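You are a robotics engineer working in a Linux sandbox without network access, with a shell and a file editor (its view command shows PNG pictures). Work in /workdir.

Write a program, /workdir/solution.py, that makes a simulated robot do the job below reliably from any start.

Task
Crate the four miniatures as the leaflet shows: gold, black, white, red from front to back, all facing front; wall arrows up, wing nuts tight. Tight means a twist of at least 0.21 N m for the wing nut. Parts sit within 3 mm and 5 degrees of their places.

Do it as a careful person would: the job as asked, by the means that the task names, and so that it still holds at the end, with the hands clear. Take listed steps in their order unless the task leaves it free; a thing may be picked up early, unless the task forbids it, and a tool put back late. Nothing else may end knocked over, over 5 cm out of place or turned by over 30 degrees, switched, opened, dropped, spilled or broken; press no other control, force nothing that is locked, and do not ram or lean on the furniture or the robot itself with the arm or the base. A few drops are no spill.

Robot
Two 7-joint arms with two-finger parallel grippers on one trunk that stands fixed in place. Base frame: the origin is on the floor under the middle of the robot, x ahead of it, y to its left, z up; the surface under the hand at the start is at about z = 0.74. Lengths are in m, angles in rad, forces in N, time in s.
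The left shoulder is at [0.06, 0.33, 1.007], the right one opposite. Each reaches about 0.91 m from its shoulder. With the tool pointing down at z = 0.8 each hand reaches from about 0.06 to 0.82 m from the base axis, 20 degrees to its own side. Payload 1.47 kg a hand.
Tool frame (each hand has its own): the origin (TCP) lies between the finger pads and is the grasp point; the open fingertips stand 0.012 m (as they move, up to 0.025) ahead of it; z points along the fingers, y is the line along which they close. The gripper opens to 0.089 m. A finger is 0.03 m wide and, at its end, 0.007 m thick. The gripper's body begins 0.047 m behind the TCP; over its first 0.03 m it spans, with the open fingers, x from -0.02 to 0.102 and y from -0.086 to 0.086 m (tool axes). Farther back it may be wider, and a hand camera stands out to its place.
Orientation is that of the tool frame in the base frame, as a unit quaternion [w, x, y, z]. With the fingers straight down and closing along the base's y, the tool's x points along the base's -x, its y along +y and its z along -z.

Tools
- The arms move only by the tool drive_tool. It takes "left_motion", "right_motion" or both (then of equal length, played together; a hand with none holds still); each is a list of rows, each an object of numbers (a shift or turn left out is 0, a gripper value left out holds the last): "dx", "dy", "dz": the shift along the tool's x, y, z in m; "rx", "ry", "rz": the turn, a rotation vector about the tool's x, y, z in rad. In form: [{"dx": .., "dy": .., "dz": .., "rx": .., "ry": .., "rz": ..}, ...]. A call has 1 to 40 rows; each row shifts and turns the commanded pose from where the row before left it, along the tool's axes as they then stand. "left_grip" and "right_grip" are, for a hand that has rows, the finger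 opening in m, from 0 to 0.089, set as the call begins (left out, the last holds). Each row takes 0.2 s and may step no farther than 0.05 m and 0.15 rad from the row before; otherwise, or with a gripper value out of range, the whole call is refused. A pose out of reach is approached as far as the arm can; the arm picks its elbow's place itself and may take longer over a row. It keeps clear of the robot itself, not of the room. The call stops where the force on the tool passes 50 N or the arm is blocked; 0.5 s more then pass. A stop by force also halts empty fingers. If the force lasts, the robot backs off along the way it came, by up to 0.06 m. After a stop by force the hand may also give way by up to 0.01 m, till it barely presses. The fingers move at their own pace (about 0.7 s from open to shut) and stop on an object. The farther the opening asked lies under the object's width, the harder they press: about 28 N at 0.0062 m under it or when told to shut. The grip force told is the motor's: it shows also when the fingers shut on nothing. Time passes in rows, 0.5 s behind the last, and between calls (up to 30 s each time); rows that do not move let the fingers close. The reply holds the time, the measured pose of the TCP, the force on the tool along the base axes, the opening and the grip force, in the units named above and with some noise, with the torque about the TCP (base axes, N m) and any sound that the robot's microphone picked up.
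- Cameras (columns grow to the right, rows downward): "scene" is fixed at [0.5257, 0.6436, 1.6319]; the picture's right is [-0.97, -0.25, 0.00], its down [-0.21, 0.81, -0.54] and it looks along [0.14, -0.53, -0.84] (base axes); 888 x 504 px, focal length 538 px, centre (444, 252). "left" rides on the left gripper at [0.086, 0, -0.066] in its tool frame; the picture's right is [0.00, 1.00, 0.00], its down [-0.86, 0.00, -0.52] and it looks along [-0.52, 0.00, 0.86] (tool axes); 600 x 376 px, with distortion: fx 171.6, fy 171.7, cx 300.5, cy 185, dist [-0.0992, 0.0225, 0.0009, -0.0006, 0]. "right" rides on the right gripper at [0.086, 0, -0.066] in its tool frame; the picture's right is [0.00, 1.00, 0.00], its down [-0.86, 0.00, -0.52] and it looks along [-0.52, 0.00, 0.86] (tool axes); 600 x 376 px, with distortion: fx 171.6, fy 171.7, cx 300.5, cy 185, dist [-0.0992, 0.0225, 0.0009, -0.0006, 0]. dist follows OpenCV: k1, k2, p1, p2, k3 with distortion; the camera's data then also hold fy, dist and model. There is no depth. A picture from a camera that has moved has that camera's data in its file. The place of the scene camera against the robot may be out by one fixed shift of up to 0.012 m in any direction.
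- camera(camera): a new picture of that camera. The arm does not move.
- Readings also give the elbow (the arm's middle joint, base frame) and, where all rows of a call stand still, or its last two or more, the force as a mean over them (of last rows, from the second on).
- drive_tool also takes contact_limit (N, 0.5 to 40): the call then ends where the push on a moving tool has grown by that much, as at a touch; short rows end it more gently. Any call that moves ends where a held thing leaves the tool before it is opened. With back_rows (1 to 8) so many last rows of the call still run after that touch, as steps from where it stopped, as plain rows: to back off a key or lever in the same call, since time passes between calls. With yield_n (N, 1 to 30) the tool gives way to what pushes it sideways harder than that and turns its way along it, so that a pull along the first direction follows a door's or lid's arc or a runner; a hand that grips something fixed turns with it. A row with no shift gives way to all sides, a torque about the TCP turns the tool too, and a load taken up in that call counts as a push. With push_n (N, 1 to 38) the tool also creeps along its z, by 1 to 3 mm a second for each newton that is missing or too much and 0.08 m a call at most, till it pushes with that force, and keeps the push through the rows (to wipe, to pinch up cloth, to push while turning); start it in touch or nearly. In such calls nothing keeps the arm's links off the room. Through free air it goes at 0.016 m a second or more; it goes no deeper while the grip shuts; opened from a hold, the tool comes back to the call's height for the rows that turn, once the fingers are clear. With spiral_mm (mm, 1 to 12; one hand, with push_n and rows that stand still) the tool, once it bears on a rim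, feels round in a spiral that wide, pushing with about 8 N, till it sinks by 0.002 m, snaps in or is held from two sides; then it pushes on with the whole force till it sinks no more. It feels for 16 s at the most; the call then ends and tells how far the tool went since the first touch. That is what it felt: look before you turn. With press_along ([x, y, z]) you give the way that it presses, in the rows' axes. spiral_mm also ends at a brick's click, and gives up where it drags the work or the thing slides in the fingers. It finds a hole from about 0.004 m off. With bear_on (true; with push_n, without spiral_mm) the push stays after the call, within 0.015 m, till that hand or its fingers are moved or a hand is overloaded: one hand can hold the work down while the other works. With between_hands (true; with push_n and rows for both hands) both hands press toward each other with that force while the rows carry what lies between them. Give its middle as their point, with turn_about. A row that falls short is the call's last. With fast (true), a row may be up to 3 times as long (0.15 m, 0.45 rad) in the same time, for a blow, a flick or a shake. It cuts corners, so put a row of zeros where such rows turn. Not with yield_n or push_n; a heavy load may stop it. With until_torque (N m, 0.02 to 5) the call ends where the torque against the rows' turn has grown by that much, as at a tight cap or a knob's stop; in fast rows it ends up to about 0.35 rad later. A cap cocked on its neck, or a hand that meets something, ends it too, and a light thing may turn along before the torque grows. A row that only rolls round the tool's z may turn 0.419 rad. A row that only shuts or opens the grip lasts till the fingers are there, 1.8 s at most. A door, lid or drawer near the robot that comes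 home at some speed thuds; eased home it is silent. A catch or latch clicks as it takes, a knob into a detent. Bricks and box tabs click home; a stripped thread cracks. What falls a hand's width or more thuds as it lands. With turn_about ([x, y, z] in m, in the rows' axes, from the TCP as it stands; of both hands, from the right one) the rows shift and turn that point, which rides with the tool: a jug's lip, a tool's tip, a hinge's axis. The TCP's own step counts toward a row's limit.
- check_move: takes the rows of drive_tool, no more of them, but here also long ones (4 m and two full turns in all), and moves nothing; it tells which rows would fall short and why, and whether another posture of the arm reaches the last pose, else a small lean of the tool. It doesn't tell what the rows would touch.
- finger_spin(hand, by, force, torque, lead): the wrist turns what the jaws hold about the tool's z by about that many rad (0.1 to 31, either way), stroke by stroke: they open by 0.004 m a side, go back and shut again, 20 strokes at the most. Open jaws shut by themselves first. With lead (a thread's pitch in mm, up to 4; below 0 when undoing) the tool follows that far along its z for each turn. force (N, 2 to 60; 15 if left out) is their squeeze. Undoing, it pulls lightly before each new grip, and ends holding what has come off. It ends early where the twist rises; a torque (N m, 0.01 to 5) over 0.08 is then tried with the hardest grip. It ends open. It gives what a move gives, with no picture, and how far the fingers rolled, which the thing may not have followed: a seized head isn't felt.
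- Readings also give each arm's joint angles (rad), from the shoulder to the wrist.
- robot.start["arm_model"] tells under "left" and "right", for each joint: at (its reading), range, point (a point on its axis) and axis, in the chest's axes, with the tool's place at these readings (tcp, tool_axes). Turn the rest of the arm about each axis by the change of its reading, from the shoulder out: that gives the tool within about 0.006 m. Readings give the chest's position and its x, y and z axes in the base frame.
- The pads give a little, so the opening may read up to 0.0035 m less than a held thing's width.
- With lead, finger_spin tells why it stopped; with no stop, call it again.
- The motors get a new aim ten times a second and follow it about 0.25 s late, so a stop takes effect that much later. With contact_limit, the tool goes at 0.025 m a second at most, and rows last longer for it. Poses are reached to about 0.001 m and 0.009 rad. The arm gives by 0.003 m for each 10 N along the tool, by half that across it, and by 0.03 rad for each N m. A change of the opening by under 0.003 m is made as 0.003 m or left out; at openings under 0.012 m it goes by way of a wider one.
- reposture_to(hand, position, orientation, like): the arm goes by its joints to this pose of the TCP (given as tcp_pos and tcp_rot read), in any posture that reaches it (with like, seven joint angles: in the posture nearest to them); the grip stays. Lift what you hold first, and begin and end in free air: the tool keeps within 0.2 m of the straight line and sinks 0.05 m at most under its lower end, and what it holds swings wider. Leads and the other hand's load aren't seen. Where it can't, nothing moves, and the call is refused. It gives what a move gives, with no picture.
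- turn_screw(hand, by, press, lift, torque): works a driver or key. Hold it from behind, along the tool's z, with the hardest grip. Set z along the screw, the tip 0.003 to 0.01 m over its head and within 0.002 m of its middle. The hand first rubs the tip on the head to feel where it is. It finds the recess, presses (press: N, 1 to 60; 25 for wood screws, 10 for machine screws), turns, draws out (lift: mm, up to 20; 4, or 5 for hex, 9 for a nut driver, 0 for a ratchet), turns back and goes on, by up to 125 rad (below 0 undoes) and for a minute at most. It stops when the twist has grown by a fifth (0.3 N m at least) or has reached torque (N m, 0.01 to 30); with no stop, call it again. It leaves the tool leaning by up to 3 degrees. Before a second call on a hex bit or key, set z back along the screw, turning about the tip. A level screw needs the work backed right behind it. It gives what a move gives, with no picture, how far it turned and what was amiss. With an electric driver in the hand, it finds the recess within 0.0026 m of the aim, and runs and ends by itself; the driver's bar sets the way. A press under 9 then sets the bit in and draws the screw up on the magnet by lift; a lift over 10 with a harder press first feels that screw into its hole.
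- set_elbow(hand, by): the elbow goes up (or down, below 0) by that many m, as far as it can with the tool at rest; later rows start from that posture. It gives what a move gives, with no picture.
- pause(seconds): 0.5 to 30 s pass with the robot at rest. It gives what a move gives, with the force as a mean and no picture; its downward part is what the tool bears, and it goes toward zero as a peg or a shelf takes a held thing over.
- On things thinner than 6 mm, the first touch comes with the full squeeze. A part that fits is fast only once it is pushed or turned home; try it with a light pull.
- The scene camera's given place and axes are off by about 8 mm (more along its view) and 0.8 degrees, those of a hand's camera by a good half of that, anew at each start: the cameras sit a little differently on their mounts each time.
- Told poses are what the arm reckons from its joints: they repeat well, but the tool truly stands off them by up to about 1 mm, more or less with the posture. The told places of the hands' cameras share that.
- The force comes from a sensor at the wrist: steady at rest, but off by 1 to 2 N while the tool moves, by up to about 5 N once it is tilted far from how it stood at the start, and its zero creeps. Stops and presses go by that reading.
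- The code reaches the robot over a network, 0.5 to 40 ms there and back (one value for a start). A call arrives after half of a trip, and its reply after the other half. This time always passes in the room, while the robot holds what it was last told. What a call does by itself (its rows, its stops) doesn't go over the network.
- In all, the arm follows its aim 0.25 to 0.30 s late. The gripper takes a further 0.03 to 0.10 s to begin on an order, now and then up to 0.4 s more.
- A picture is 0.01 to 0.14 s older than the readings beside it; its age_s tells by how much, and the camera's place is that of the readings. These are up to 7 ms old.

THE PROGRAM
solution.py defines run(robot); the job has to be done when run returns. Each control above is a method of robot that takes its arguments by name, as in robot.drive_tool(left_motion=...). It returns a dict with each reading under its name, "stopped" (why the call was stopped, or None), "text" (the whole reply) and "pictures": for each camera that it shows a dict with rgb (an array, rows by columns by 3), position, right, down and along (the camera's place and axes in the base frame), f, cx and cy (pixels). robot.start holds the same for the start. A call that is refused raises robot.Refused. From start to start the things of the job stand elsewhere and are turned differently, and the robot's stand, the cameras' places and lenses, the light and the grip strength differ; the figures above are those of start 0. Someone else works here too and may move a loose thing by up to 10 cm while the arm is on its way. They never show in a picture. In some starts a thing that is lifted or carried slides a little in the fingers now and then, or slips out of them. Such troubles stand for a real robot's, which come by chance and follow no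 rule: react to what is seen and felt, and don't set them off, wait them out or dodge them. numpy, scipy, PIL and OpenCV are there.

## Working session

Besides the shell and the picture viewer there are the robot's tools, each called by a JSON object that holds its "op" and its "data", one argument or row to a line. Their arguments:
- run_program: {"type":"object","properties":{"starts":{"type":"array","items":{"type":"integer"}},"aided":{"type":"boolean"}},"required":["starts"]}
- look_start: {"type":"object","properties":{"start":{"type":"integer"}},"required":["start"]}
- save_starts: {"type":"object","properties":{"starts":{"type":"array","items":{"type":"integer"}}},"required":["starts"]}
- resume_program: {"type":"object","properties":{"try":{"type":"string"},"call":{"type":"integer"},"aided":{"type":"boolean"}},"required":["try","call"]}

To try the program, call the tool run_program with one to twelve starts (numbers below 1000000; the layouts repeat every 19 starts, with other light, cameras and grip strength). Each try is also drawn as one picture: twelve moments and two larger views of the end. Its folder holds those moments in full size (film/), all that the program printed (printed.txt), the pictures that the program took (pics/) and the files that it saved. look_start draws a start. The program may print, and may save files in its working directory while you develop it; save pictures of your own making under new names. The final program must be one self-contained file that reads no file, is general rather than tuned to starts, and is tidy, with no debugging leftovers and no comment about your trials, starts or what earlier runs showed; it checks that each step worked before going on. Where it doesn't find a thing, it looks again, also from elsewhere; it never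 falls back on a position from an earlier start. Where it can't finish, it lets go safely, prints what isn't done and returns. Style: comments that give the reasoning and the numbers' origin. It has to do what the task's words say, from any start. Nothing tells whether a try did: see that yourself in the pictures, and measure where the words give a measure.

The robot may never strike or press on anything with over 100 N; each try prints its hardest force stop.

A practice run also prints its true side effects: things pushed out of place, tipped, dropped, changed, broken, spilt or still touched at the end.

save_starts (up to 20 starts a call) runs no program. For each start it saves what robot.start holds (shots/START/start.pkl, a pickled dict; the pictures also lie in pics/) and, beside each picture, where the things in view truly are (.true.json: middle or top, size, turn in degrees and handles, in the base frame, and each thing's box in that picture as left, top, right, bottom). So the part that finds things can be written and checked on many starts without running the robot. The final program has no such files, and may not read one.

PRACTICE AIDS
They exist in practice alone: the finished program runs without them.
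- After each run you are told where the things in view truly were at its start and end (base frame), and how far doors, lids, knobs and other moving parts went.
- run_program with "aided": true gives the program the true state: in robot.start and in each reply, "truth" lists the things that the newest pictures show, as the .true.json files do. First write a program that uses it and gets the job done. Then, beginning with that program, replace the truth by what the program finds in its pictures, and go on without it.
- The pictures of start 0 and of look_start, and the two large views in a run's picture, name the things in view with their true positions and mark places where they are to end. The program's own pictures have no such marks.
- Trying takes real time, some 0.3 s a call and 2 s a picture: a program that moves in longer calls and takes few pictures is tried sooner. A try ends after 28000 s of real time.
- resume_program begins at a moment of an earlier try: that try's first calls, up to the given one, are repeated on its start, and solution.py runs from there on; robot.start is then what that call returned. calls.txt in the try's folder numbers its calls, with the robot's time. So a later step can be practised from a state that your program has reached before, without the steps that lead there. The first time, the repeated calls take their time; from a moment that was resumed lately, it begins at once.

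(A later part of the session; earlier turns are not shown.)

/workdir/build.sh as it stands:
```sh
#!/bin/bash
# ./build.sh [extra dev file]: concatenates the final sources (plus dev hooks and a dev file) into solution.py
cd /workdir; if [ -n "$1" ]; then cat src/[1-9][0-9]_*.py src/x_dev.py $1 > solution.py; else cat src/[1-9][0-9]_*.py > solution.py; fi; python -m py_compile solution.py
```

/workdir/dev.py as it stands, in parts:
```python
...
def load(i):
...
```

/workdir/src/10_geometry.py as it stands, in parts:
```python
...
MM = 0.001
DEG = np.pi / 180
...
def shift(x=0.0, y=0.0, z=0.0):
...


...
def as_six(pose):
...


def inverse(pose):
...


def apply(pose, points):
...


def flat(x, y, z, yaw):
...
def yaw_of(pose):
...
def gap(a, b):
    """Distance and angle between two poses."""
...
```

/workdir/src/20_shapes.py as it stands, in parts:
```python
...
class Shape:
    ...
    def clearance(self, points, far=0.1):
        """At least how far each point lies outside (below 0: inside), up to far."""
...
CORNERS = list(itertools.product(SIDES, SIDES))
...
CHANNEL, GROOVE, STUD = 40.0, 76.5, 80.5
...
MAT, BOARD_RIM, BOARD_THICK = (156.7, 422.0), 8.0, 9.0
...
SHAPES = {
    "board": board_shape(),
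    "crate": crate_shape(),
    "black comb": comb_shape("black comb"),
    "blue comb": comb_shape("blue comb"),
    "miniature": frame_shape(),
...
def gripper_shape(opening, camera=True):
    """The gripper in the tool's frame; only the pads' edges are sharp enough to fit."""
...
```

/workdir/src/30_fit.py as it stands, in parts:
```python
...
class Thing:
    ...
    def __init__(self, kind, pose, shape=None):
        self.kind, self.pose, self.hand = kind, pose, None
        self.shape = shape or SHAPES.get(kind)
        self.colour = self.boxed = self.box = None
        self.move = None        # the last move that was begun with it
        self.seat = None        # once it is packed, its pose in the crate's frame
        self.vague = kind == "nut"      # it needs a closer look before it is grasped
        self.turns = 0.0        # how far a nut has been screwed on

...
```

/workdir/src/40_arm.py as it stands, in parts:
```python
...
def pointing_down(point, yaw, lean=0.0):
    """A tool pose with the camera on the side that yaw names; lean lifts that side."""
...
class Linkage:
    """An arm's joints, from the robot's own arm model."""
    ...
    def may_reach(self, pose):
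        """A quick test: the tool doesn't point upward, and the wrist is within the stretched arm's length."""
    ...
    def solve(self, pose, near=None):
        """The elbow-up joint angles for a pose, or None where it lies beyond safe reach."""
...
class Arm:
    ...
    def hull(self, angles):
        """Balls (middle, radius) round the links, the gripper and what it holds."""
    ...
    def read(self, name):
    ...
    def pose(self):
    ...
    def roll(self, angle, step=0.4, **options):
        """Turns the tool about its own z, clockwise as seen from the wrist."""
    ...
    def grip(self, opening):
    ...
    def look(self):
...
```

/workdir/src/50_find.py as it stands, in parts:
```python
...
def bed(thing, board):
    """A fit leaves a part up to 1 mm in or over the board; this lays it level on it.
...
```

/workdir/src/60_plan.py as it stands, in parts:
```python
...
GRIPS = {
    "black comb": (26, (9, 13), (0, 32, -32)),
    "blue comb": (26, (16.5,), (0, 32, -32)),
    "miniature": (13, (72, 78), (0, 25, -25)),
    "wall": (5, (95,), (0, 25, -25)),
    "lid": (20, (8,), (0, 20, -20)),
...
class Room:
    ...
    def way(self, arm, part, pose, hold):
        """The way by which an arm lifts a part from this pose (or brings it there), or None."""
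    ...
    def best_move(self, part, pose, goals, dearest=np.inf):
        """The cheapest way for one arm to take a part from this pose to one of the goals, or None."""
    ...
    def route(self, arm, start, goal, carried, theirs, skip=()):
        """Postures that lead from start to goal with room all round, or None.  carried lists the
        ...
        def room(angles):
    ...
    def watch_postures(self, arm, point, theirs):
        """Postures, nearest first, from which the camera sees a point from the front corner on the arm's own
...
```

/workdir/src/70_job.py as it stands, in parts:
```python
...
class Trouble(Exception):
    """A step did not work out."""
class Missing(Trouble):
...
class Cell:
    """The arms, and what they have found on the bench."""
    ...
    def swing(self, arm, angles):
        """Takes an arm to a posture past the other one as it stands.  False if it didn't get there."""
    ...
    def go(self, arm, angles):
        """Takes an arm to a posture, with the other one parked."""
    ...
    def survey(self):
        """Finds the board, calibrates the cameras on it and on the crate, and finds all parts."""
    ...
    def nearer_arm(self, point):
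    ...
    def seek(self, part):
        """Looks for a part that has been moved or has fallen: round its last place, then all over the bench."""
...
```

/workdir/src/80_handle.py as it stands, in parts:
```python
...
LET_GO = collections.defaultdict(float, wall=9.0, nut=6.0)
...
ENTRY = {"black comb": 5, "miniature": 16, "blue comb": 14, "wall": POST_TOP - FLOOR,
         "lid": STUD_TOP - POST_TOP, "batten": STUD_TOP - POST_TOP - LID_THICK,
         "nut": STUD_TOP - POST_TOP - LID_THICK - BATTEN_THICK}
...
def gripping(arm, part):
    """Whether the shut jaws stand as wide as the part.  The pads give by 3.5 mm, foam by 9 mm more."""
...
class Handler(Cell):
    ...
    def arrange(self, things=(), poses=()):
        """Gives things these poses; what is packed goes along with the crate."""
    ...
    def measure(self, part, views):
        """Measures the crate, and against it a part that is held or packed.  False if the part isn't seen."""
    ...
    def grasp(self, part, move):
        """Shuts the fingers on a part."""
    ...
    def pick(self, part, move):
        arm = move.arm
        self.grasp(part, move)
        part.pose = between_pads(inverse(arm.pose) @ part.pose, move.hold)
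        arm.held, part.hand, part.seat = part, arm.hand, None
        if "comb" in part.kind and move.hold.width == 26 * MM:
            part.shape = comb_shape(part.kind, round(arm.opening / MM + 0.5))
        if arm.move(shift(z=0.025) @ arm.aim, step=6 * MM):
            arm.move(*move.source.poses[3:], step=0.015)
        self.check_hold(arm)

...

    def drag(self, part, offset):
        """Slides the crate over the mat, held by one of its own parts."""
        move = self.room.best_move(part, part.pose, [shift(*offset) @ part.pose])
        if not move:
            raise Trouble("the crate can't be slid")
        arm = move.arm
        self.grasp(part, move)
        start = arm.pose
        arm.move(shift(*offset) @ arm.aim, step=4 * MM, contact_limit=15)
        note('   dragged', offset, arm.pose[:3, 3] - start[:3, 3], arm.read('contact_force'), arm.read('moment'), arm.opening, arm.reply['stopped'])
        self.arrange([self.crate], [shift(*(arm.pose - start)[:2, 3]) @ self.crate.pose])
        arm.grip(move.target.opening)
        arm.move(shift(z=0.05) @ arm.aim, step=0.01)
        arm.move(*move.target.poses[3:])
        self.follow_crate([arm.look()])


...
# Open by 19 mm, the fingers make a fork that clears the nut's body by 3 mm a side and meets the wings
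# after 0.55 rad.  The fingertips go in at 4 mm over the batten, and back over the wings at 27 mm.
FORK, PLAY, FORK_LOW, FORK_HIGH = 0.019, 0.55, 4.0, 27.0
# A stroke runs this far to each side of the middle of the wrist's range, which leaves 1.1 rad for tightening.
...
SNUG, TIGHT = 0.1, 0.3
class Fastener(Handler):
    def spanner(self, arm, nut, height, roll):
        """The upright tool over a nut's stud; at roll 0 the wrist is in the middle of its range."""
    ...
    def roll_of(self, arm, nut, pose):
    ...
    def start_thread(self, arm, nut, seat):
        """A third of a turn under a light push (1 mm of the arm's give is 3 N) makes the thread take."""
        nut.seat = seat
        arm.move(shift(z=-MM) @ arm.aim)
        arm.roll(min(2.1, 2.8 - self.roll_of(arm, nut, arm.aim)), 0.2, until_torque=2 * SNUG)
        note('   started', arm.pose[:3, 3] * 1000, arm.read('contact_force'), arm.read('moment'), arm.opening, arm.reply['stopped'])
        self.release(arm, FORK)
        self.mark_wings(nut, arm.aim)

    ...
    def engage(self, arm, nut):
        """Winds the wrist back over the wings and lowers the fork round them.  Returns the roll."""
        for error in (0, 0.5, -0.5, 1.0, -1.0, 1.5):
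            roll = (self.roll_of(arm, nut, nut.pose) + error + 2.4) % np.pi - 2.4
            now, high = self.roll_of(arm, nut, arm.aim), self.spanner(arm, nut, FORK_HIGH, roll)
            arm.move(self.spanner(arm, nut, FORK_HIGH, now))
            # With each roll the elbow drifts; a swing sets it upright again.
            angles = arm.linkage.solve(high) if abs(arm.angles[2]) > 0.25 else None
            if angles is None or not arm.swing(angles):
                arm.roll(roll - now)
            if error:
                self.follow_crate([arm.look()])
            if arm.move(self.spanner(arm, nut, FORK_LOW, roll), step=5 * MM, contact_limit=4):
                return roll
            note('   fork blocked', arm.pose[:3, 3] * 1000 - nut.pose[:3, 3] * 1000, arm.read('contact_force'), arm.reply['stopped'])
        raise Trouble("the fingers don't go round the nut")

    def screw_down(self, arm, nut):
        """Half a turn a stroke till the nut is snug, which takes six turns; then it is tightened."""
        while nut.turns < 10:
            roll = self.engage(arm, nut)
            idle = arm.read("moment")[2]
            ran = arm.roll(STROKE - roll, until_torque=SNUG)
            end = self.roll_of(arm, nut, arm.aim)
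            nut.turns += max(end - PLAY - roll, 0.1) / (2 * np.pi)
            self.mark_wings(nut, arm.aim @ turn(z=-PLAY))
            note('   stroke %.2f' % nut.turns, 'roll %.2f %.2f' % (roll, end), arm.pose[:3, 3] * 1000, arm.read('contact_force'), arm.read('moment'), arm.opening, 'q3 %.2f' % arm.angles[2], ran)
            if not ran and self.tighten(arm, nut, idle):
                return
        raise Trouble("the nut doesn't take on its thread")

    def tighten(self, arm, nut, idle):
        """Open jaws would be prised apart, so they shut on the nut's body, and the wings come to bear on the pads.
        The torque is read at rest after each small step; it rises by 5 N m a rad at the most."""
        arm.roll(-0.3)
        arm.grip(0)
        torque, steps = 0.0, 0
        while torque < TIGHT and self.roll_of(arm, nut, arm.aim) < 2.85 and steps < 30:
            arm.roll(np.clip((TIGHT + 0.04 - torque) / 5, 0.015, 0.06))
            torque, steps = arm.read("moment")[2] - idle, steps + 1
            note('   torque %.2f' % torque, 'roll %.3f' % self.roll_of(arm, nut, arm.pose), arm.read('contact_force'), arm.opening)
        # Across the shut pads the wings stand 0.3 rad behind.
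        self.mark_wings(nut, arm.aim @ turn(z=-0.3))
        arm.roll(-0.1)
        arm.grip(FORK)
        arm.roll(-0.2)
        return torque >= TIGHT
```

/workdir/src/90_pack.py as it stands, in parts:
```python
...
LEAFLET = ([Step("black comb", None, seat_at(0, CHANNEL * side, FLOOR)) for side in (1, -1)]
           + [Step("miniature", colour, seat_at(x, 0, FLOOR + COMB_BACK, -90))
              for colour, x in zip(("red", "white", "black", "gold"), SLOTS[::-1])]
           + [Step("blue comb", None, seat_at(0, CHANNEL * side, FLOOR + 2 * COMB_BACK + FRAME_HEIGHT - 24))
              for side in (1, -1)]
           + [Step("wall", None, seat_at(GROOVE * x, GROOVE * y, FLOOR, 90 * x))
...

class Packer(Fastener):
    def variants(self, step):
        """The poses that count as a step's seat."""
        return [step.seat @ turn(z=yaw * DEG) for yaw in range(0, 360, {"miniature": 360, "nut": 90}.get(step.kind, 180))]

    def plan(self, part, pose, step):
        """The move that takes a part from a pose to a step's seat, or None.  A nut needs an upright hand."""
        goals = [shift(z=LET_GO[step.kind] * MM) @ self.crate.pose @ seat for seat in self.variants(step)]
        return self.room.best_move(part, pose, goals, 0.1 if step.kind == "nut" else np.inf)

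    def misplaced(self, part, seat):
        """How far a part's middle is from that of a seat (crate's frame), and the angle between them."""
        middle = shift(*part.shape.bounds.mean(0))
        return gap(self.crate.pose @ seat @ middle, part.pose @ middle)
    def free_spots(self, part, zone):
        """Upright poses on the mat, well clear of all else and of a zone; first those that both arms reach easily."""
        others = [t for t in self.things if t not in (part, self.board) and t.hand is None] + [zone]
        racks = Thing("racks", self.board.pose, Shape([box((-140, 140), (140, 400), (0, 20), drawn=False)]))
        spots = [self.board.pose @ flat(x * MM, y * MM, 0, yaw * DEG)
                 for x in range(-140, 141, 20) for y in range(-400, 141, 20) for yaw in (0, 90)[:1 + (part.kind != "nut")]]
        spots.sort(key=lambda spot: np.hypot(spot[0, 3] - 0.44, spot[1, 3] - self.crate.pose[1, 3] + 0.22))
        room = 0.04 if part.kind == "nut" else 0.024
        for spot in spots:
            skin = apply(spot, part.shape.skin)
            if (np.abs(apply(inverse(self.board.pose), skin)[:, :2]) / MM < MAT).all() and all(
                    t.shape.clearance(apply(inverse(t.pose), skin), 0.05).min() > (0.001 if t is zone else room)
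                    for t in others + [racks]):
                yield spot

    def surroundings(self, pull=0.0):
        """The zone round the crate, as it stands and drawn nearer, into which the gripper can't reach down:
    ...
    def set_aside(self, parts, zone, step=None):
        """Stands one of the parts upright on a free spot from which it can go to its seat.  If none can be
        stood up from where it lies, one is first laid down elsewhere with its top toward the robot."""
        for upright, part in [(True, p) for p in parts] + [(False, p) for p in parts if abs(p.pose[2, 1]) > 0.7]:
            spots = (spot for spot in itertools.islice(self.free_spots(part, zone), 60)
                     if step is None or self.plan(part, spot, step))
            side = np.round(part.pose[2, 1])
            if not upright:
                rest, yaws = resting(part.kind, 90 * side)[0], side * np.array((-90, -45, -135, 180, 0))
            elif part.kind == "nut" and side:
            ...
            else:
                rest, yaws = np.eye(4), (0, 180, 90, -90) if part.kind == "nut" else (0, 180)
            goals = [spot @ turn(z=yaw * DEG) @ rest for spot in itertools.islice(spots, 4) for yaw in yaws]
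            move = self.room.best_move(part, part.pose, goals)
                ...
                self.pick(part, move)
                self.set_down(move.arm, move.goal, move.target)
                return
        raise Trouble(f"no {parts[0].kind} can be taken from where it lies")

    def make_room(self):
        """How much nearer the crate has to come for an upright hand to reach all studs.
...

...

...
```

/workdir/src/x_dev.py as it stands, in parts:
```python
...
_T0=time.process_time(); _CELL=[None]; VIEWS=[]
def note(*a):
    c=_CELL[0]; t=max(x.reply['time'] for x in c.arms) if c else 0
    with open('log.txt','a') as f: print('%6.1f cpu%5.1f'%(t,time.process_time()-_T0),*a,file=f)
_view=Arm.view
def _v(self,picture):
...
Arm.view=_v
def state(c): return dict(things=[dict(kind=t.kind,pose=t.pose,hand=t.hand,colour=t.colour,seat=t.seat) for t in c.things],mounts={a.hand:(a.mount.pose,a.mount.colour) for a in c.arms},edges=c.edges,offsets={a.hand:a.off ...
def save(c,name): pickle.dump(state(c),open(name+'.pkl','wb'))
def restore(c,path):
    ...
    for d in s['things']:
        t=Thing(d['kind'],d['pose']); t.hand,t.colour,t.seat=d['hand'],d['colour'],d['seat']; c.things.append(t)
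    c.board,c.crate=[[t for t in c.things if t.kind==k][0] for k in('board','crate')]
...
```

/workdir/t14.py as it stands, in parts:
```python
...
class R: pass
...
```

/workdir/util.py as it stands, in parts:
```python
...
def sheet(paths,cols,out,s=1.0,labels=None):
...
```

```bash
cd /workdir && cat t15.py; cat > t21.py <<'E'
from dev import *
for n in (0,3,8,9,12,15):
    s=pickle.load(open('runs/012_start%d/survey.pkl'%n,'rb'))
    P={d['kind']:d['pose'] for d in s['things']}
    print(n,'board',P['board'][:3,3]*1e3,'%.1f'%(yaw_of(P['board'])/DEG),'crate in board',as_six(inverse(P['board'])@P['crate'])[[0,1,5]]*(1e3,1e3,1/DEG),'edges',np.round(s['edges'],2))
st=pickle.load(open('shots/9/start.pkl','rb')); L=Linkage(st,'right'); print(L.shoulder,L.stretch,L.behind,L.beside)
E
python t21.py; grep -h "PULL\|dragged" runs/015_*/log.txt | cut -c1-200
```

```text
# offline planning test: t15.py RUNDIR... (uses survey.pkl)
from t14 import *
exec(open('src/x_dev.py').read().replace("with open('log.txt','a') as f: print(","print(").replace(",file=f)",")").replace("Arm.view=_v",""))
import dev; dev.note=lambda *a: print(*a) if a[0][0]!=' ' else None
def cell(i,path):
    r=R(); r.start=pickle.load(open('shots/%d/start.pkl'%(i%19),'rb')); c=Packer(r); restore(c,path); return c
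class Dry(Packer):
    def pick(s,p,m): s.p=p; p.move=m
    def set_down(s,arm,goal,way): s.p.pose=goal if abs(goal[2,2]-.94)>.02 else flat(*goal[:2,3],s.board.pose[2,3],yaw_of(goal))
    def look_closer(s,p): p.vague=False; bed(p,s.board)
    def leave(s,*a): pass
    def start_thread(s,*a): pass
    def screw_down(s,arm,p): arm.move=arm.swing=lambda *a,**k: True
    def insert(s,p,m,seat):
        a=m.arm; a.held=p; p.hand=a.hand; p.pose=inverse(m.hold.pose)
        low=a.linkage.solve(m.target.poses[0],m.target.angles); th=np.vstack([a.hull(m.target.angles),a.hull(low)]); pt=apply(m.goal,(0,0,(ENTRY[p.kind]-LET_GO[p.kind])*MM))
        for q in itertools.islice(s.room.watch_postures(a.other,pt,th),4):
            r=s.room.route(a.other,a.other.park,q,[(gripper_shape(.04),np.eye(4))],a.hull(m.target.angles))
            if r: break
        else: p.kind=='nut' or print('   NO WATCH')
        a.held=p.hand=None; p.seat=seat; s.arrange()
    def drag(s,p,o):
        m=s.room.best_move(p,p.pose,[shift(*o)@p.pose]); print('   drag',m and (m.arm.hand,m.hold.cost,m.source.opening,len(m.source.poses),len(m.target.poses))); s.arrange([s.crate],[shift(*o)@s.crate.pose])
if __name__=='__main__':
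  for d in sys.argv[1:]:
    c=cell(int(d.split('start')[1]),d+'/survey.pkl'); c.__class__=Dry; print('layout',d); t0=time.time()
    for t in c.things:
        if t.kind in GRIPS or t.kind=='crate': bed(t,c.board)
    for k,step in enumerate(LEAFLET):
        try:
            if k==8: pull=c.make_room()
            if k==9 and pull: c.drag(c.parts('wall',True)[0],(-pull,0,0))
            c.install(step)
        except Exception as e: print('  FAIL',step[0],repr(e) if isinstance(e,Trouble) else traceback.format_exc()[-300:]); break
    if pull: c.drag(c.parts('lid',True)[0],(pull,0,0))
    print('cpu %.0f'%(time.time()-t0))
0 board [577.12  34.82 748.14] -0.0 crate in board [58.09  0.09  0.01] edges [-0.21 -0.6 ]
3 board [427.33 -15.45 747.55] -0.1 crate in board [57.99 -0.01 -0.  ] edges [-0.22 -0.6 ]
8 board [427.16  35.61 748.01] 0.0 crate in board [57.99 -0.07 -0.01] edges [-0.21 -0.6 ]
9 board [627.37  86.33 746.92] 0.0 crate in board [57.88  0.24 -0.05] edges [-0.21 -0.59]
12 board [527.22 -14.41 747.08] 0.0 crate in board [58.02  0.03 -0.02] edges [-0.22 -0.6 ]
15 board [526.28  85.88 748.42] 0.1 crate in board [57.92  0.21 -0.01] edges [-0.21 -0.6 ]
[ 0.06 -0.33  1.01] 0.6437040661149828 -0.24677693024342195 0.07607080664548017
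 560.5 cpu 41.3 PULL 0.06
 613.7 cpu 42.0    dragged (np.float64(-0.06), 0, 0) [-0.06 -0.   -0.  ] [ 5.7 -1.  -0.7] [-0.02 -0.12 -0.45] 0.0209 None
 462.9 cpu 36.9 PULL 0.0
 465.7 cpu 37.7 PULL 0.0
 504.3 cpu 36.6 PULL 0.12
 595.3 cpu 37.9    dragged (-0.12, 0, 0) [-0.12  0.   -0.  ] [ 4.4 -0.3  0.7] [ 0.16 -0.15 -0.45] 0.0212 None
```

```bash
cd /workdir && python - <<'E'
import re
def sub(path,a,b,cnt=1):
    s=open(path).read(); assert s.count(a)>=1,(path,a); open(path,'w').write(s.replace(a,b,cnt))
p='src/80_handle.py'
sub(p,'''        nut.seat = seat
        arm.move(shift(z=-MM) @ arm.aim)
''','''        # The nut has found the stud better than the camera could.
        nut.seat = shift(*apply(inverse(self.crate.pose) @ arm.pose, nut.pose[:3, 3])[:2], seat[2, 3])
        arm.move(shift(z=-MM) @ arm.aim)
''')
sub(p,'''            now, high = self.roll_of(arm, nut, arm.aim), self.spanner(arm, nut, FORK_HIGH, roll)
            arm.move(self.spanner(arm, nut, FORK_HIGH, now))
            # With each roll the elbow drifts; a swing sets it upright again.
            angles = arm.linkage.solve(high) if abs(arm.angles[2]) > 0.25 else None
            if angles is None or not arm.swing(angles):
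                arm.roll(roll - now)
            if error:
                self.follow_crate([arm.look()])
''','''            now = self.roll_of(arm, nut, arm.aim)
            arm.move(self.spanner(arm, nut, FORK_HIGH, now))
            arm.roll(roll - now)
            if abs(arm.angles[2]) > 0.5:
                # The elbow has drifted.  The swing that sets it upright dips by about 12 mm on its way.
                high = self.spanner(arm, nut, FORK_HIGH + 30, roll)
                angles = arm.linkage.solve(high)
                note('   elbow', arm.angles, angles)
                if angles is not None and arm.move(high):
                    arm.swing(angles)
                arm.move(self.spanner(arm, nut, FORK_HIGH, roll))
''')
sub(p,'back over the wings at 27 mm','back over the wings at 29 mm'); sub(p,'4.0, 27.0','4.0, 29.0')
sub(p,'''arm.read('contact_force'), arm.reply['stopped'])
        raise Trouble("the fingers don't''','''arm.read('contact_force'), error)
        raise Trouble("the fingers don't''')
sub(p,'''            note('   torque %.2f' % torque, 'roll %.3f' % self.roll_of(arm, nut, arm.pose), arm.read('contact_force'), arm.opening)
''','')
sub(p,'''        # Across the shut pads''','''        note('   torque %.2f' % torque, 'idle', idle, 'steps', steps, 'roll %.3f' % self.roll_of(arm, nut, arm.pose), arm.read('contact_force'), arm.opening)
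        # Across the shut pads''')
sub(p,'''        self.grasp(part, move)
        part.pose = between''','''        self.grasp(part, move)
        part.origin = part.pose
        part.pose = between''')
sub(p,'''    def drag(self, part, offset):
        """Slides the crate over the mat, held by one of its own parts."""
        move = self.room.best_move(part, part.pose, [shift(*offset) @ part.pose])
''','''    def drag(self, part, goal):
        """Slides the crate over the mat to a pose, held by one of its own parts."""
        move = self.room.best_move(part, part.pose, [goal @ part.seat])
''')
sub(p,'''        start = arm.pose
        arm.move(shift(*offset) @ arm.aim, step=4 * MM, contact_limit=15)
        note('   dragged', offset, arm.pose[:3, 3] - start[:3, 3], arm.read('contact_force'), arm.read('moment'), arm.opening, arm.reply['stopped'])
        self.arrange([self.crate], [shift(*(arm.pose - start)[:2, 3]) @ self.crate.pose])
''','''        # Loaded, it slides at 6 N; much more means that something is in its way.
        start, slide = arm.pose, goal @ inverse(self.crate.pose)
        arm.move(flat(*slide[:2, 3], 0, yaw_of(slide)) @ arm.aim, step=4 * MM, contact_limit=15)
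        note('   dragged', as_six(slide) * 1000, (arm.pose[:3, 3] - start[:3, 3]) * 1000, arm.read('contact_force'), arm.read('moment'), arm.opening, arm.reply['stopped'])
        self.arrange([self.crate], [arm.pose @ inverse(start) @ self.crate.pose])
''')
sub(p,'''    def screw_down(self, arm, nut):
        """Half a turn a stroke till the nut is snug, which takes six turns; then it is tightened."""
        while''','''    def screw_down(self, nut):
        """Half a turn a stroke till the nut is snug, which takes six turns; then it is tightened."""
        arm = nut.move.arm
        if np.linalg.norm(arm.pose[:3, 3] - nut.middle) > 0.04:
            arm.grip(FORK)
            self.go(arm, nut.move.target.angles)
            self.follow_crate([arm.look()])
        while''')
sub(p,'''            if not ran and self.tighten(arm, nut, idle):
                return
''','''            if not ran and self.tighten(arm, nut, idle):
                note('   TIGHT after %.2f turns' % nut.turns)
                arm.move(shift(z=0.05) @ arm.aim)
                return
''')
sub('src/30_fit.py','''        self.move = None        # the last move that was begun with it
''','''        self.move = None        # the last move that was begun with it
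        self.origin = None      # where it was last picked up
''')
p='src/90_pack.py'
s=open(p).read()
s=s[:s.index('    def make_room(self):')]+'''    def pull_needed(self):
        """How much nearer the crate has to come for an upright hand to reach all studs."""
        def reached(pull):
            # 60 mm over the stud and 15 mm farther out leave room for the approach.
            studs = apply(shift(0.015 - pull) @ self.crate.pose, [(STUD * x * MM, STUD * y * MM, 0.24) for x, y in CORNERS])
            return all(any(arm.linkage.may_reach(pointing_down(stud, 0)) for arm in self.arms) for stud in studs)

        return next(filter(reached, np.arange(0, 0.12, 0.01)), 0.12)

    def make_room(self):
        """Clears away what is in the crate's path, and what its contents would put out of the gripper's reach."""
        zone = self.surroundings(self.pull_needed())
        note('PULL', self.pull_needed())
        for part in self.parts("batten") + self.parts("nut"):
            if zone.shape.clearance(apply(inverse(zone.pose) @ part.pose, part.shape.skin)).min() < -0.012:
                if part.vague:
                    self.look_closer(part)
                self.set_aside([part], zone)

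    def draw_near(self):
        if self.pull_needed():
            self.drag(self.parts("wall", True)[0], shift(-self.pull_needed()) @ self.crate.pose)

    def push_home(self, home):
        """Slides the shut crate back to where it stood, by the lid's handle."""
        self.follow_crate(self.look_at(self.nearer_arm(self.crate.middle), self.crate.middle, 0.26, 0))
        for _ in range(2):
            distance, angle = gap(self.crate.pose, home)
            note('HOME', as_six(inverse(home) @ self.crate.pose) * 1000)
            if distance > 2 * MM or angle > 1.2 * DEG:
                self.drag(self.parts("lid", True)[0], home)

    def choose(self, step):
        """A part for a step, and the move that takes it there.  One that sits badly in this seat comes first."""
        for _ in range(4):
            parts = [part for part in self.parts(step.kind) if part.colour == step.colour]
            parts = [part for part in parts if self.misplaced(part, step.seat)[0] < 0.03] or parts
            if not parts:
                raise Trouble(f"no {step.kind} is left to be found")
            for part in parts:
                if part.vague:
                    self.look_closer(part)
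                move = self.plan(part, part.pose, step)
                if move:
                    return part, move
            if self.set_aside(parts, self.surroundings(), step) is None:
                break
        raise Trouble(f"no {step.kind} can be brought to its place")

    def sits_well(self, part, seat):
        """The task allows 3 mm and 5 degrees; a measurement is good to about 0.7 mm and 1 degree."""
        distance, angle = self.misplaced(part, seat)
        note('   PLACED', part.kind, 'off %.1f mm %.1f deg' % (distance * 1000, angle / DEG), part.middle * 1000)
        return distance < 2.5 * MM and angle < 4 * DEG

    def install(self, step):
        """Puts a part in a step's seat, and returns it."""
        part, move = self.choose(step)
        note('MOVE', step.kind, step.colour, move.arm.hand, 'cost %.1f' % move.hold.cost, 'lean %d' % np.degrees(np.arccos(-move.hold.pose[2, 2])), 'open %.3f %.3f' % (move.source.opening, move.target.opening), len(move.source.poses), len(move.target.poses), 'from', part.middle * 1000)
        seat = inverse(self.crate.pose) @ shift(z=-LET_GO[step.kind] * MM) @ move.goal
        self.pick(part, move)
        self.insert(part, move, seat)
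        if step.kind == "nut":
            self.start_thread(move.arm, part, seat)
            return part
        self.leave(part, move)
        if not self.sits_well(part, seat):
            # One pair of pictures can mislead; two more from other sides decide.
            self.measure(part, [view for yaw in (60, -60) for view in self.look_at(move.arm, part.middle, 0.22, yaw)])
            if not self.sits_well(part, seat):
                part.seat = None
                raise Trouble(f"the {part.kind} sits badly")
        return part

    def recover(self, trouble):
        """Empties the hands, and finds what has gone astray."""
        for arm in self.arms:
            part = arm.held
            if part and gripping(arm, part):
                self.set_down(arm, part.origin, part.move.source)
            elif part:
                part.pose, part.shape, part.hand, arm.held = part.origin, SHAPES[part.kind], None, None
                trouble = Missing(part)
        if isinstance(trouble, Missing):
            self.seek(trouble.part)

    def persist(self, action, *arguments):
        """Tries something up to five times."""
        trouble = None
        for _ in range(5):
            try:
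                self.recover(trouble)
                return action(*arguments)
            except Trouble as new:
                trouble = new
                note('TROUBLE', new, [a.reply['stopped'] for a in self.arms], [a.opening for a in self.arms])
        raise trouble

    def pack(self):
        self.survey()
        home = self.crate.pose
        note('SAVE', 'survey')
        for number, step in enumerate(LEAFLET):
            if number in (2, 8):        # before the first miniature, and before the first wall
                self.persist(self.make_room)
            if number == 9:
                self.persist(self.draw_near)
            part = self.persist(self.install, step)
            if step.kind == "nut":
                self.persist(self.screw_down, part)
            self.done.append(step)
            note('SAVE', 'step%d' % number)
        self.persist(self.push_home, home)

    def withdraw(self):
        """Puts down whatever is still held, and takes both hands clear."""
        for action in [lambda: self.recover(None)] + [functools.partial(self.go, arm, arm.park) for arm in self.arms]:
            try:
                action()
            except (Trouble, self.robot.Refused) as trouble:
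                print(f"While withdrawing: {trouble}.")


def run(robot):
    packer = Packer(robot)
    note('CELL', packer)
    try:
        packer.pack()
        print("The crate is packed and shut.")
    except (Trouble, robot.Refused) as trouble:
        left = collections.Counter(step.kind for step in LEAFLET[len(packer.done):])
        print(f"Stopped, as {trouble}.  Not done:", ", ".join(f"{count} x {kind}" for kind, count in left.items()) or "sliding the crate back")
    packer.withdraw()
    note('SAVE', 'end')
'''
s=s.replace('''class Packer(Fastener):
''','''class Packer(Fastener):
    def __init__(self, robot):
        super().__init__(robot)
        self.done = []

''')
s=s.replace('''                self.set_down(move.arm, move.goal, move.target)
                return
        raise Trouble(f"no {parts[0].kind} can be taken from where it lies")
''','''                self.set_down(move.arm, move.goal, move.target)
                return part
        note('NO ASIDE', parts[0].kind, [p.middle * 1000 for p in parts])
        return None
''').replace('''one is first laid down elsewhere with its top toward the robot."""''','''one is first laid down elsewhere with its top toward the robot.
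        Returns the part that was moved, or None."""''')
open(p,'w').write(s)
p='src/x_dev.py'
sub(p,'''def note(*a):
    c=_CELL[0];''','''def note(*a):
    if a[0]=='CELL': _CELL[0]=a[1]; return
    if a[0]=='SAVE': save(_CELL[0],a[1])
    c=_CELL[0];''')
sub(p,"colour=t.colour,seat=t.seat)","colour=t.colour,seat=t.seat,vague=t.vague,origin=t.origin)")
sub(p,"d['seat']; c.things.append(t)","d['seat']; t.vague=d.get('vague',t.vague); t.origin=d.get('origin'); c.things.append(t)")
E
cat > src/x14.py <<'E'
_run=run
def run(robot):
    try: _run(robot)
    except Exception: note(traceback.format_exc()); save(_CELL[0],'end')
E
cat > t15.py <<'E'
# offline planning test: t15.py RUNDIR... (uses survey.pkl)
from t14 import *
exec(open('src/x_dev.py').read().replace("with open('log.txt','a') as f: print(","print(").replace(",file=f)",")").replace("Arm.view=_v",""))
import dev; dev.note=lambda *a: print(*a) if a[0][0]!=' ' and a[0] not in('SAVE','HOME') and (V or a[0]!='MOVE') else None
V=os.environ.get('V')
def cell(i,path):
    r=R(); r.start=pickle.load(open('shots/%d/start.pkl'%(i%19),'rb')); c=Packer(r); restore(c,path); return c
class Dry(Packer):
    def pick(s,p,m): s.p=p; p.move=m
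    def set_down(s,arm,goal,way): s.p.pose=goal if abs(goal[2,2]-.94)>.02 else flat(*goal[:2,3],s.board.pose[2,3],yaw_of(goal))
    def look_closer(s,p): p.vague=False; bed(p,s.board)
    def leave(s,*a): pass
    def survey(s): pass
    def look_at(s,*a): return []
    def follow_crate(s,*a): pass
    def start_thread(s,*a): pass
    def screw_down(s,p): pass
    def persist(s,f,*a): return f(*a)
    def insert(s,p,m,seat):
        a=m.arm; a.held=p; p.hand=a.hand; p.pose=inverse(m.hold.pose)
        low=a.linkage.solve(m.target.poses[0],m.target.angles); th=np.vstack([a.hull(m.target.angles),a.hull(low)]); pt=apply(m.goal,(0,0,(ENTRY[p.kind]-LET_GO[p.kind])*MM))
        for q in itertools.islice(s.room.watch_postures(a.other,pt,th),4):
            r=s.room.route(a.other,a.other.park,q,[(gripper_shape(.04),np.eye(4))],a.hull(m.target.angles))
            if r: break
        else: p.kind=='nut' or print('   NO WATCH',p.kind)
        a.held=p.hand=None; p.seat=seat; s.arrange()
    def drag(s,p,g):
        m=s.room.best_move(p,p.pose,[g@p.seat]); print('   drag',m and (m.arm.hand,m.hold.cost,m.source.opening,len(m.source.poses),len(m.target.poses))); s.arrange([s.crate],[g])
if __name__=='__main__':
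  for d in sys.argv[1:]:
    c=cell(int(d.split('start')[1]),d+'/survey.pkl'); c.__class__=Dry; print('layout',d); t0=time.time()
    for t in c.things:
        if t.kind in GRIPS or t.kind=='crate': bed(t,c.board)
    try: c.pack()
    except Exception as e: print('  FAIL',len(c.done),repr(e) if isinstance(e,Trouble) else traceback.format_exc()[-300:])
    print('cpu %.0f'%(time.time()-t0))
E
./build.sh src/x14.py; (python t15.py runs/012_start{15,9,3} > /tmp/a.txt &  python t15.py runs/012_start{0,8,12} > /tmp/b.txt; wait); cut -c1-150 /tmp/a.txt /tmp/b.txt
```

```text
layout runs/012_start15
PULL 0.03
ASIDE batten True right cost 0.0 from [470.13  98.02 754.46] to [ 386.6  -134.33  748.25]
PULL 0.03
   drag ('left', 0.0, np.float64(0.019), 10, 10)
ASIDE nut True right cost 6.0 from [ 483.78 -252.93  754.85] to [ 446.6  -134.24  752.71]
ASIDE nut True right cost 6.0 from [ 440.64 -197.84  754.94] to [ 446.6  -134.24  752.71]
ASIDE nut True right cost 6.0 from [ 440.5  -301.    754.82] to [ 446.6  -134.24  752.71]
ASIDE nut True right cost 6.0 from [ 498.7  -323.92  754.76] to [ 446.6  -134.24  752.71]
   drag ('right', 0.0, np.float64(0.034), 5, 5)
cpu 11
layout runs/012_start9
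PULL 0.12
ASIDE batten True right cost 0.0 from [474.55  76.53 752.95] to [ 567.44 -113.7   746.78]
NO ASIDE batten [array([540.  , 102.32, 752.96])]
PULL 0.12
NO ASIDE batten [array([540.  , 102.32, 752.96])]
   drag ('left', 0.0, np.float64(0.019), 10, 10)
NO ASIDE batten [array([540.  , 102.32, 752.96])]
  FAIL 14 Trouble('no batten can be brought to its place')
cpu 7
layout runs/012_start3
   NO WATCH black comb
   NO WATCH black comb
PULL 0.0
NO ASIDE batten [array([349.21, -15.32, 753.32])]
PULL 0.0
ASIDE batten True right cost 0.0 from [349.21 -15.32 753.32] to [ 447.02 -215.49  747.94]
ASIDE nut True right cost 10.0 from [ 387.47 -490.57  746.02] to [ 446.97 -235.48  752.47]
ASIDE nut True right cost 6.0 from [ 429.5  -472.33  746.11] to [ 446.97 -235.48  752.47]
ASIDE nut True right cost 6.0 from [ 362.15 -391.02  754.78] to [ 446.97 -235.48  752.47]
cpu 15
layout runs/012_start0
PULL 0.06
ASIDE batten True right cost 0.0 from [499.24  34.95 753.95] to [ 437.01 -205.11  747.91]
PULL 0.06
   drag ('left', 0.0, np.float64(0.019), 10, 10)
ASIDE nut True right cost 6.7 from [ 517.86 -429.35  746.02] to [ 437.   -185.11  752.4 ]
ASIDE nut True right cost 6.7 from [ 598.75 -244.5   755.13] to [ 437.   -185.11  752.4 ]
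ASIDE nut True right cost 10.0 from [ 594.02 -214.82  755.11] to [ 437.   -185.11  752.4 ]
ASIDE nut True right cost 10.0 from [ 495.74 -320.08  754.91] to [ 437.   -185.11  752.4 ]
   drag ('left', 0.0, np.float64(0.034), 5, 5)
cpu 12
layout runs/012_start8
PULL 0.0
ASIDE batten True right cost 0.0 from [349.01  35.47 753.87] to [ 327.18 -104.4   748.01]
PULL 0.0
ASIDE nut True right cost 6.0 from [ 330.43 -426.67  746.22] to [ 447.18 -184.38  752.83]
ASIDE nut True right cost 10.0 from [ 348.28 -242.39  755.02] to [ 447.18 -184.38  752.83]
ASIDE nut False right cost 8.0 from [ 364.49 -330.68  755.16] to [ 456.18 -184.37  755.14]
ASIDE nut True right cost 6.0 from [ 447.18 -184.38  755.13] to [ 447.18 -184.38  752.83]
cpu 19
layout runs/012_start12
PULL 0.0
NO ASIDE batten [array([449.11, -14.57, 753.05])]
PULL 0.0
ASIDE batten True right cost 0.0 from [449.11 -14.57 753.05] to [ 467.25 -214.42  747.17]
ASIDE nut True right cost 6.0 from [ 455.79 -365.12  754.06] to [ 447.25 -234.42  751.68]
ASIDE nut True right cost 6.0 from [ 424.57 -309.55  754.01] to [ 447.25 -234.42  751.68]
ASIDE nut False right cost 12.0 from [ 531.2  -460.44  745.14] to [ 456.25 -234.41  753.98]
ASIDE nut True right cost 6.0 from [ 447.25 -234.41  753.98] to [ 447.25 -234.42  751.68]
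cpu 14
```

```bash
cd /workdir && cat > t22.py <<'E'
# top view of a saved state: t22.py PKL... -> v/a.png
from dev import *
def top(path,extra=()):
    s=pickle.load(open(path,'rb')) if isinstance(path,str) else path; im=np.full((480,1000,3),255,np.uint8)
    B=[d['pose'] for d in s['things'] if d['kind']=='board'][0]
    col={'board':(170,220,170),'crate':(100,160,210),'black comb':(0,0,0),'blue comb':(220,100,0),'batten':(30,50,120),'lid':(80,170,230),'nut':(200,0,200),'wall':(60,120,160),'miniature':(0,0,220)}
    for d in sorted(s['things'],key=lambda d:d['kind']!='board'):
        for so in SHAPES[d['kind']].solids:
            p=apply(inverse(B)@d['pose'],so.corners)*1e3; h=cv2.convexHull(np.int32(np.c_[450-p[:,1],230-p[:,0]]))
            cv2.fillConvexPoly(im,h,col[d['kind']]); cv2.polylines(im,[h],True,(60,60,60),1)
    return im
if __name__=='__main__': sheet([top(p) for p in sys.argv[1:]],2,'v/a.png',0.7,[p.split('/')[1] for p in sys.argv[1:]])
E
python t22.py runs/012_start{0,3,8,9,12,15}/survey.pkl
```

```text
(no output)
```

View /workdir/v/a.png

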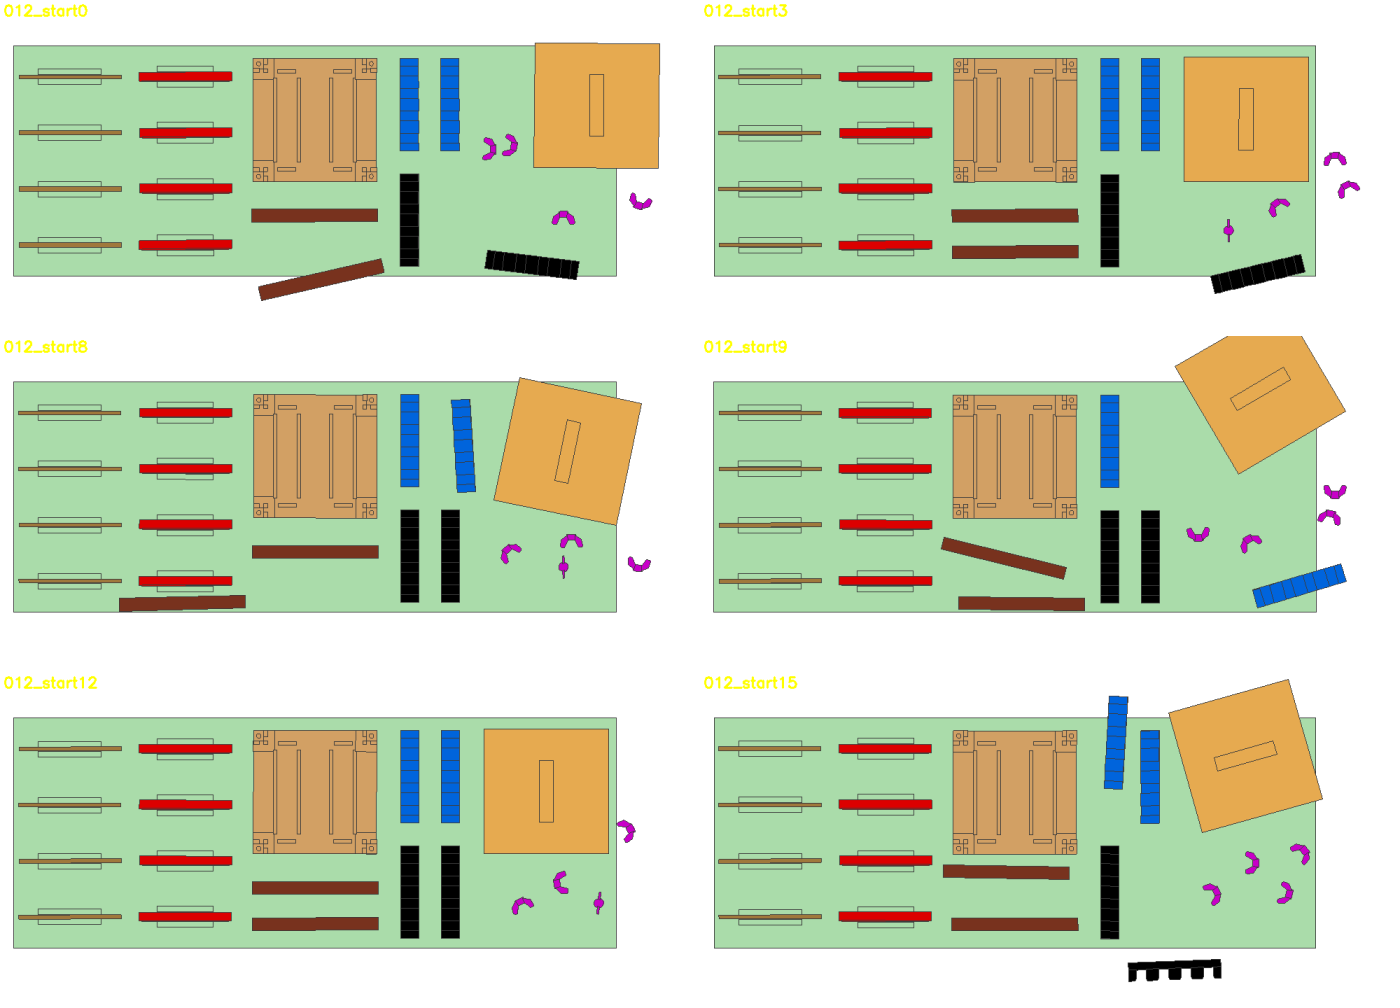

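```bash
cd /workdir && cat > sub.py <<'E'
def sub(path,a,b,cnt=1):
    path='/workdir/src/'+path; s=open(path).read(); assert s.count(a)>=1,(path,a); open(path,'w').write(s.replace(a,b,cnt))
E
python - <<'E'
from sub import sub
p='90_pack.py'
sub(p,'''for y in range(-400, 141, 20) for yaw''','''for y in range(-400, 141, 10) for yaw''')
sub(p,'''        spots.sort(key=lambda spot: np.hypot(spot[0, 3] - 0.44, spot[1, 3] - self.crate.pose[1, 3] + 0.22))
        room = 0.04 if part.kind == "nut" else 0.024
        for spot in spots:
            skin = apply(spot, part.shape.skin)
            if (np.abs(apply(inverse(self.board.pose), skin)[:, :2]) / MM < MAT).all() and all(
                    t.shape.clearance(apply(inverse(t.pose), skin), 0.05).min() > (0.001 if t is zone else room)
                    for t in others + [racks]):
                yield spot
''','''        # A nut needs room for a slanting hand; long parts are laid close by the crate, to leave that room.
        room, beside = (0.04, 0.22) if part.kind == "nut" else (0.02, 0.1)
        spots.sort(key=lambda spot: np.hypot((spot[0, 3] - 0.44) / 2, spot[1, 3] - self.crate.pose[1, 3] + beside))
        given = []
        for spot in spots:
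            skin = apply(spot, part.shape.skin)
            if ((np.abs(apply(inverse(self.board.pose), skin)[:, :2]) / MM < MAT).all()
                    and all(np.abs(spot - earlier).max() > 0.025 for earlier in given)
                    and all(t.shape.clearance(apply(inverse(t.pose), skin), 0.05).min() > (0.001 if t is zone else room)
                            for t in others + [racks])):
                given.append(spot)
                yield spot
''')
sub(p,'''itertools.islice(self.free_spots(part, zone), 60)''','''itertools.islice(self.free_spots(part, zone), 30)''')
sub(p,'''for spot in itertools.islice(spots, 4) for yaw''','''for spot in itertools.islice(spots, 4 if step else 12) for yaw''')
E
./build.sh src/x14.py; (python t15.py runs/012_start{15,9,3} > /tmp/a.txt &  python t15.py runs/012_start{0,8,12} > /tmp/b.txt; wait); cut -c1-150 /tmp/a.txt /tmp/b.txt | grep -v "PULL\|ASIDE nut True"
```

```text
layout runs/012_start15
ASIDE batten True left cost 0.0 from [470.13  98.02 754.46] to [ 386.57 -114.33  748.27]
   drag ('left', 0.0, np.float64(0.019), 10, 10)
   drag ('right', 0.0, np.float64(0.034), 5, 5)
cpu 10
layout runs/012_start9
ASIDE batten True right cost 0.0 from [474.55  76.53 752.95] to [567.44 -93.7  746.8 ]
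ASIDE batten True right cost 0.0 from [540.   102.32 752.96] to [ 627.48 -213.67  746.68]
   drag ('left', 0.0, np.float64(0.019), 10, 10)
ASIDE nut False right cost 11.0 from [ 598.66 -363.5   744.37] to [ 496.45 -133.73  753.58]
   drag ('left', 0.0, np.float64(0.034), 5, 5)
cpu 14
layout runs/012_start3
   NO WATCH black comb
   NO WATCH black comb
NO ASIDE batten [array([349.21, -15.32, 753.32])]
ASIDE batten True right cost 0.0 from [349.21 -15.32 753.32] to [ 447.08 -175.49  747.87]
cpu 13
layout runs/012_start0
ASIDE batten True right cost 0.0 from [499.24  34.95 753.95] to [ 437.01 -205.11  747.91]
   drag ('left', 0.0, np.float64(0.019), 10, 10)
   drag ('left', 0.0, np.float64(0.034), 5, 5)
cpu 11
layout runs/012_start8
ASIDE batten True right cost 0.0 from [349.01  35.47 753.87] to [327.17 -64.4  747.96]
ASIDE nut False right cost 8.0 from [ 364.49 -330.68  755.16] to [ 456.18 -184.37  755.14]
cpu 15
layout runs/012_start12
NO ASIDE batten [array([449.11, -14.57, 753.05])]
ASIDE batten True right cost 0.0 from [449.11 -14.57 753.05] to [ 467.24 -174.42  747.15]
ASIDE nut False right cost 12.0 from [ 531.2  -460.44  745.14] to [ 456.25 -234.41  753.98]
cpu 12
```

```bash
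cd /workdir && cat >> src/x14.py <<'E'
_survey=Cell.survey
def _s(c):
    _survey(c)
    if c.board.pose[0,3]<0.45:
        for y in (-0.1,0.05,0.2,0.35): note('leaflet',[v.n for v in c.look_at(c.left if y>0 else c.right,apply(c.board.pose,(0.25,y,0.08)),0.17,0)])
Cell.survey=_s
E
./build.sh src/x14.py
```

```text
(no output)
```

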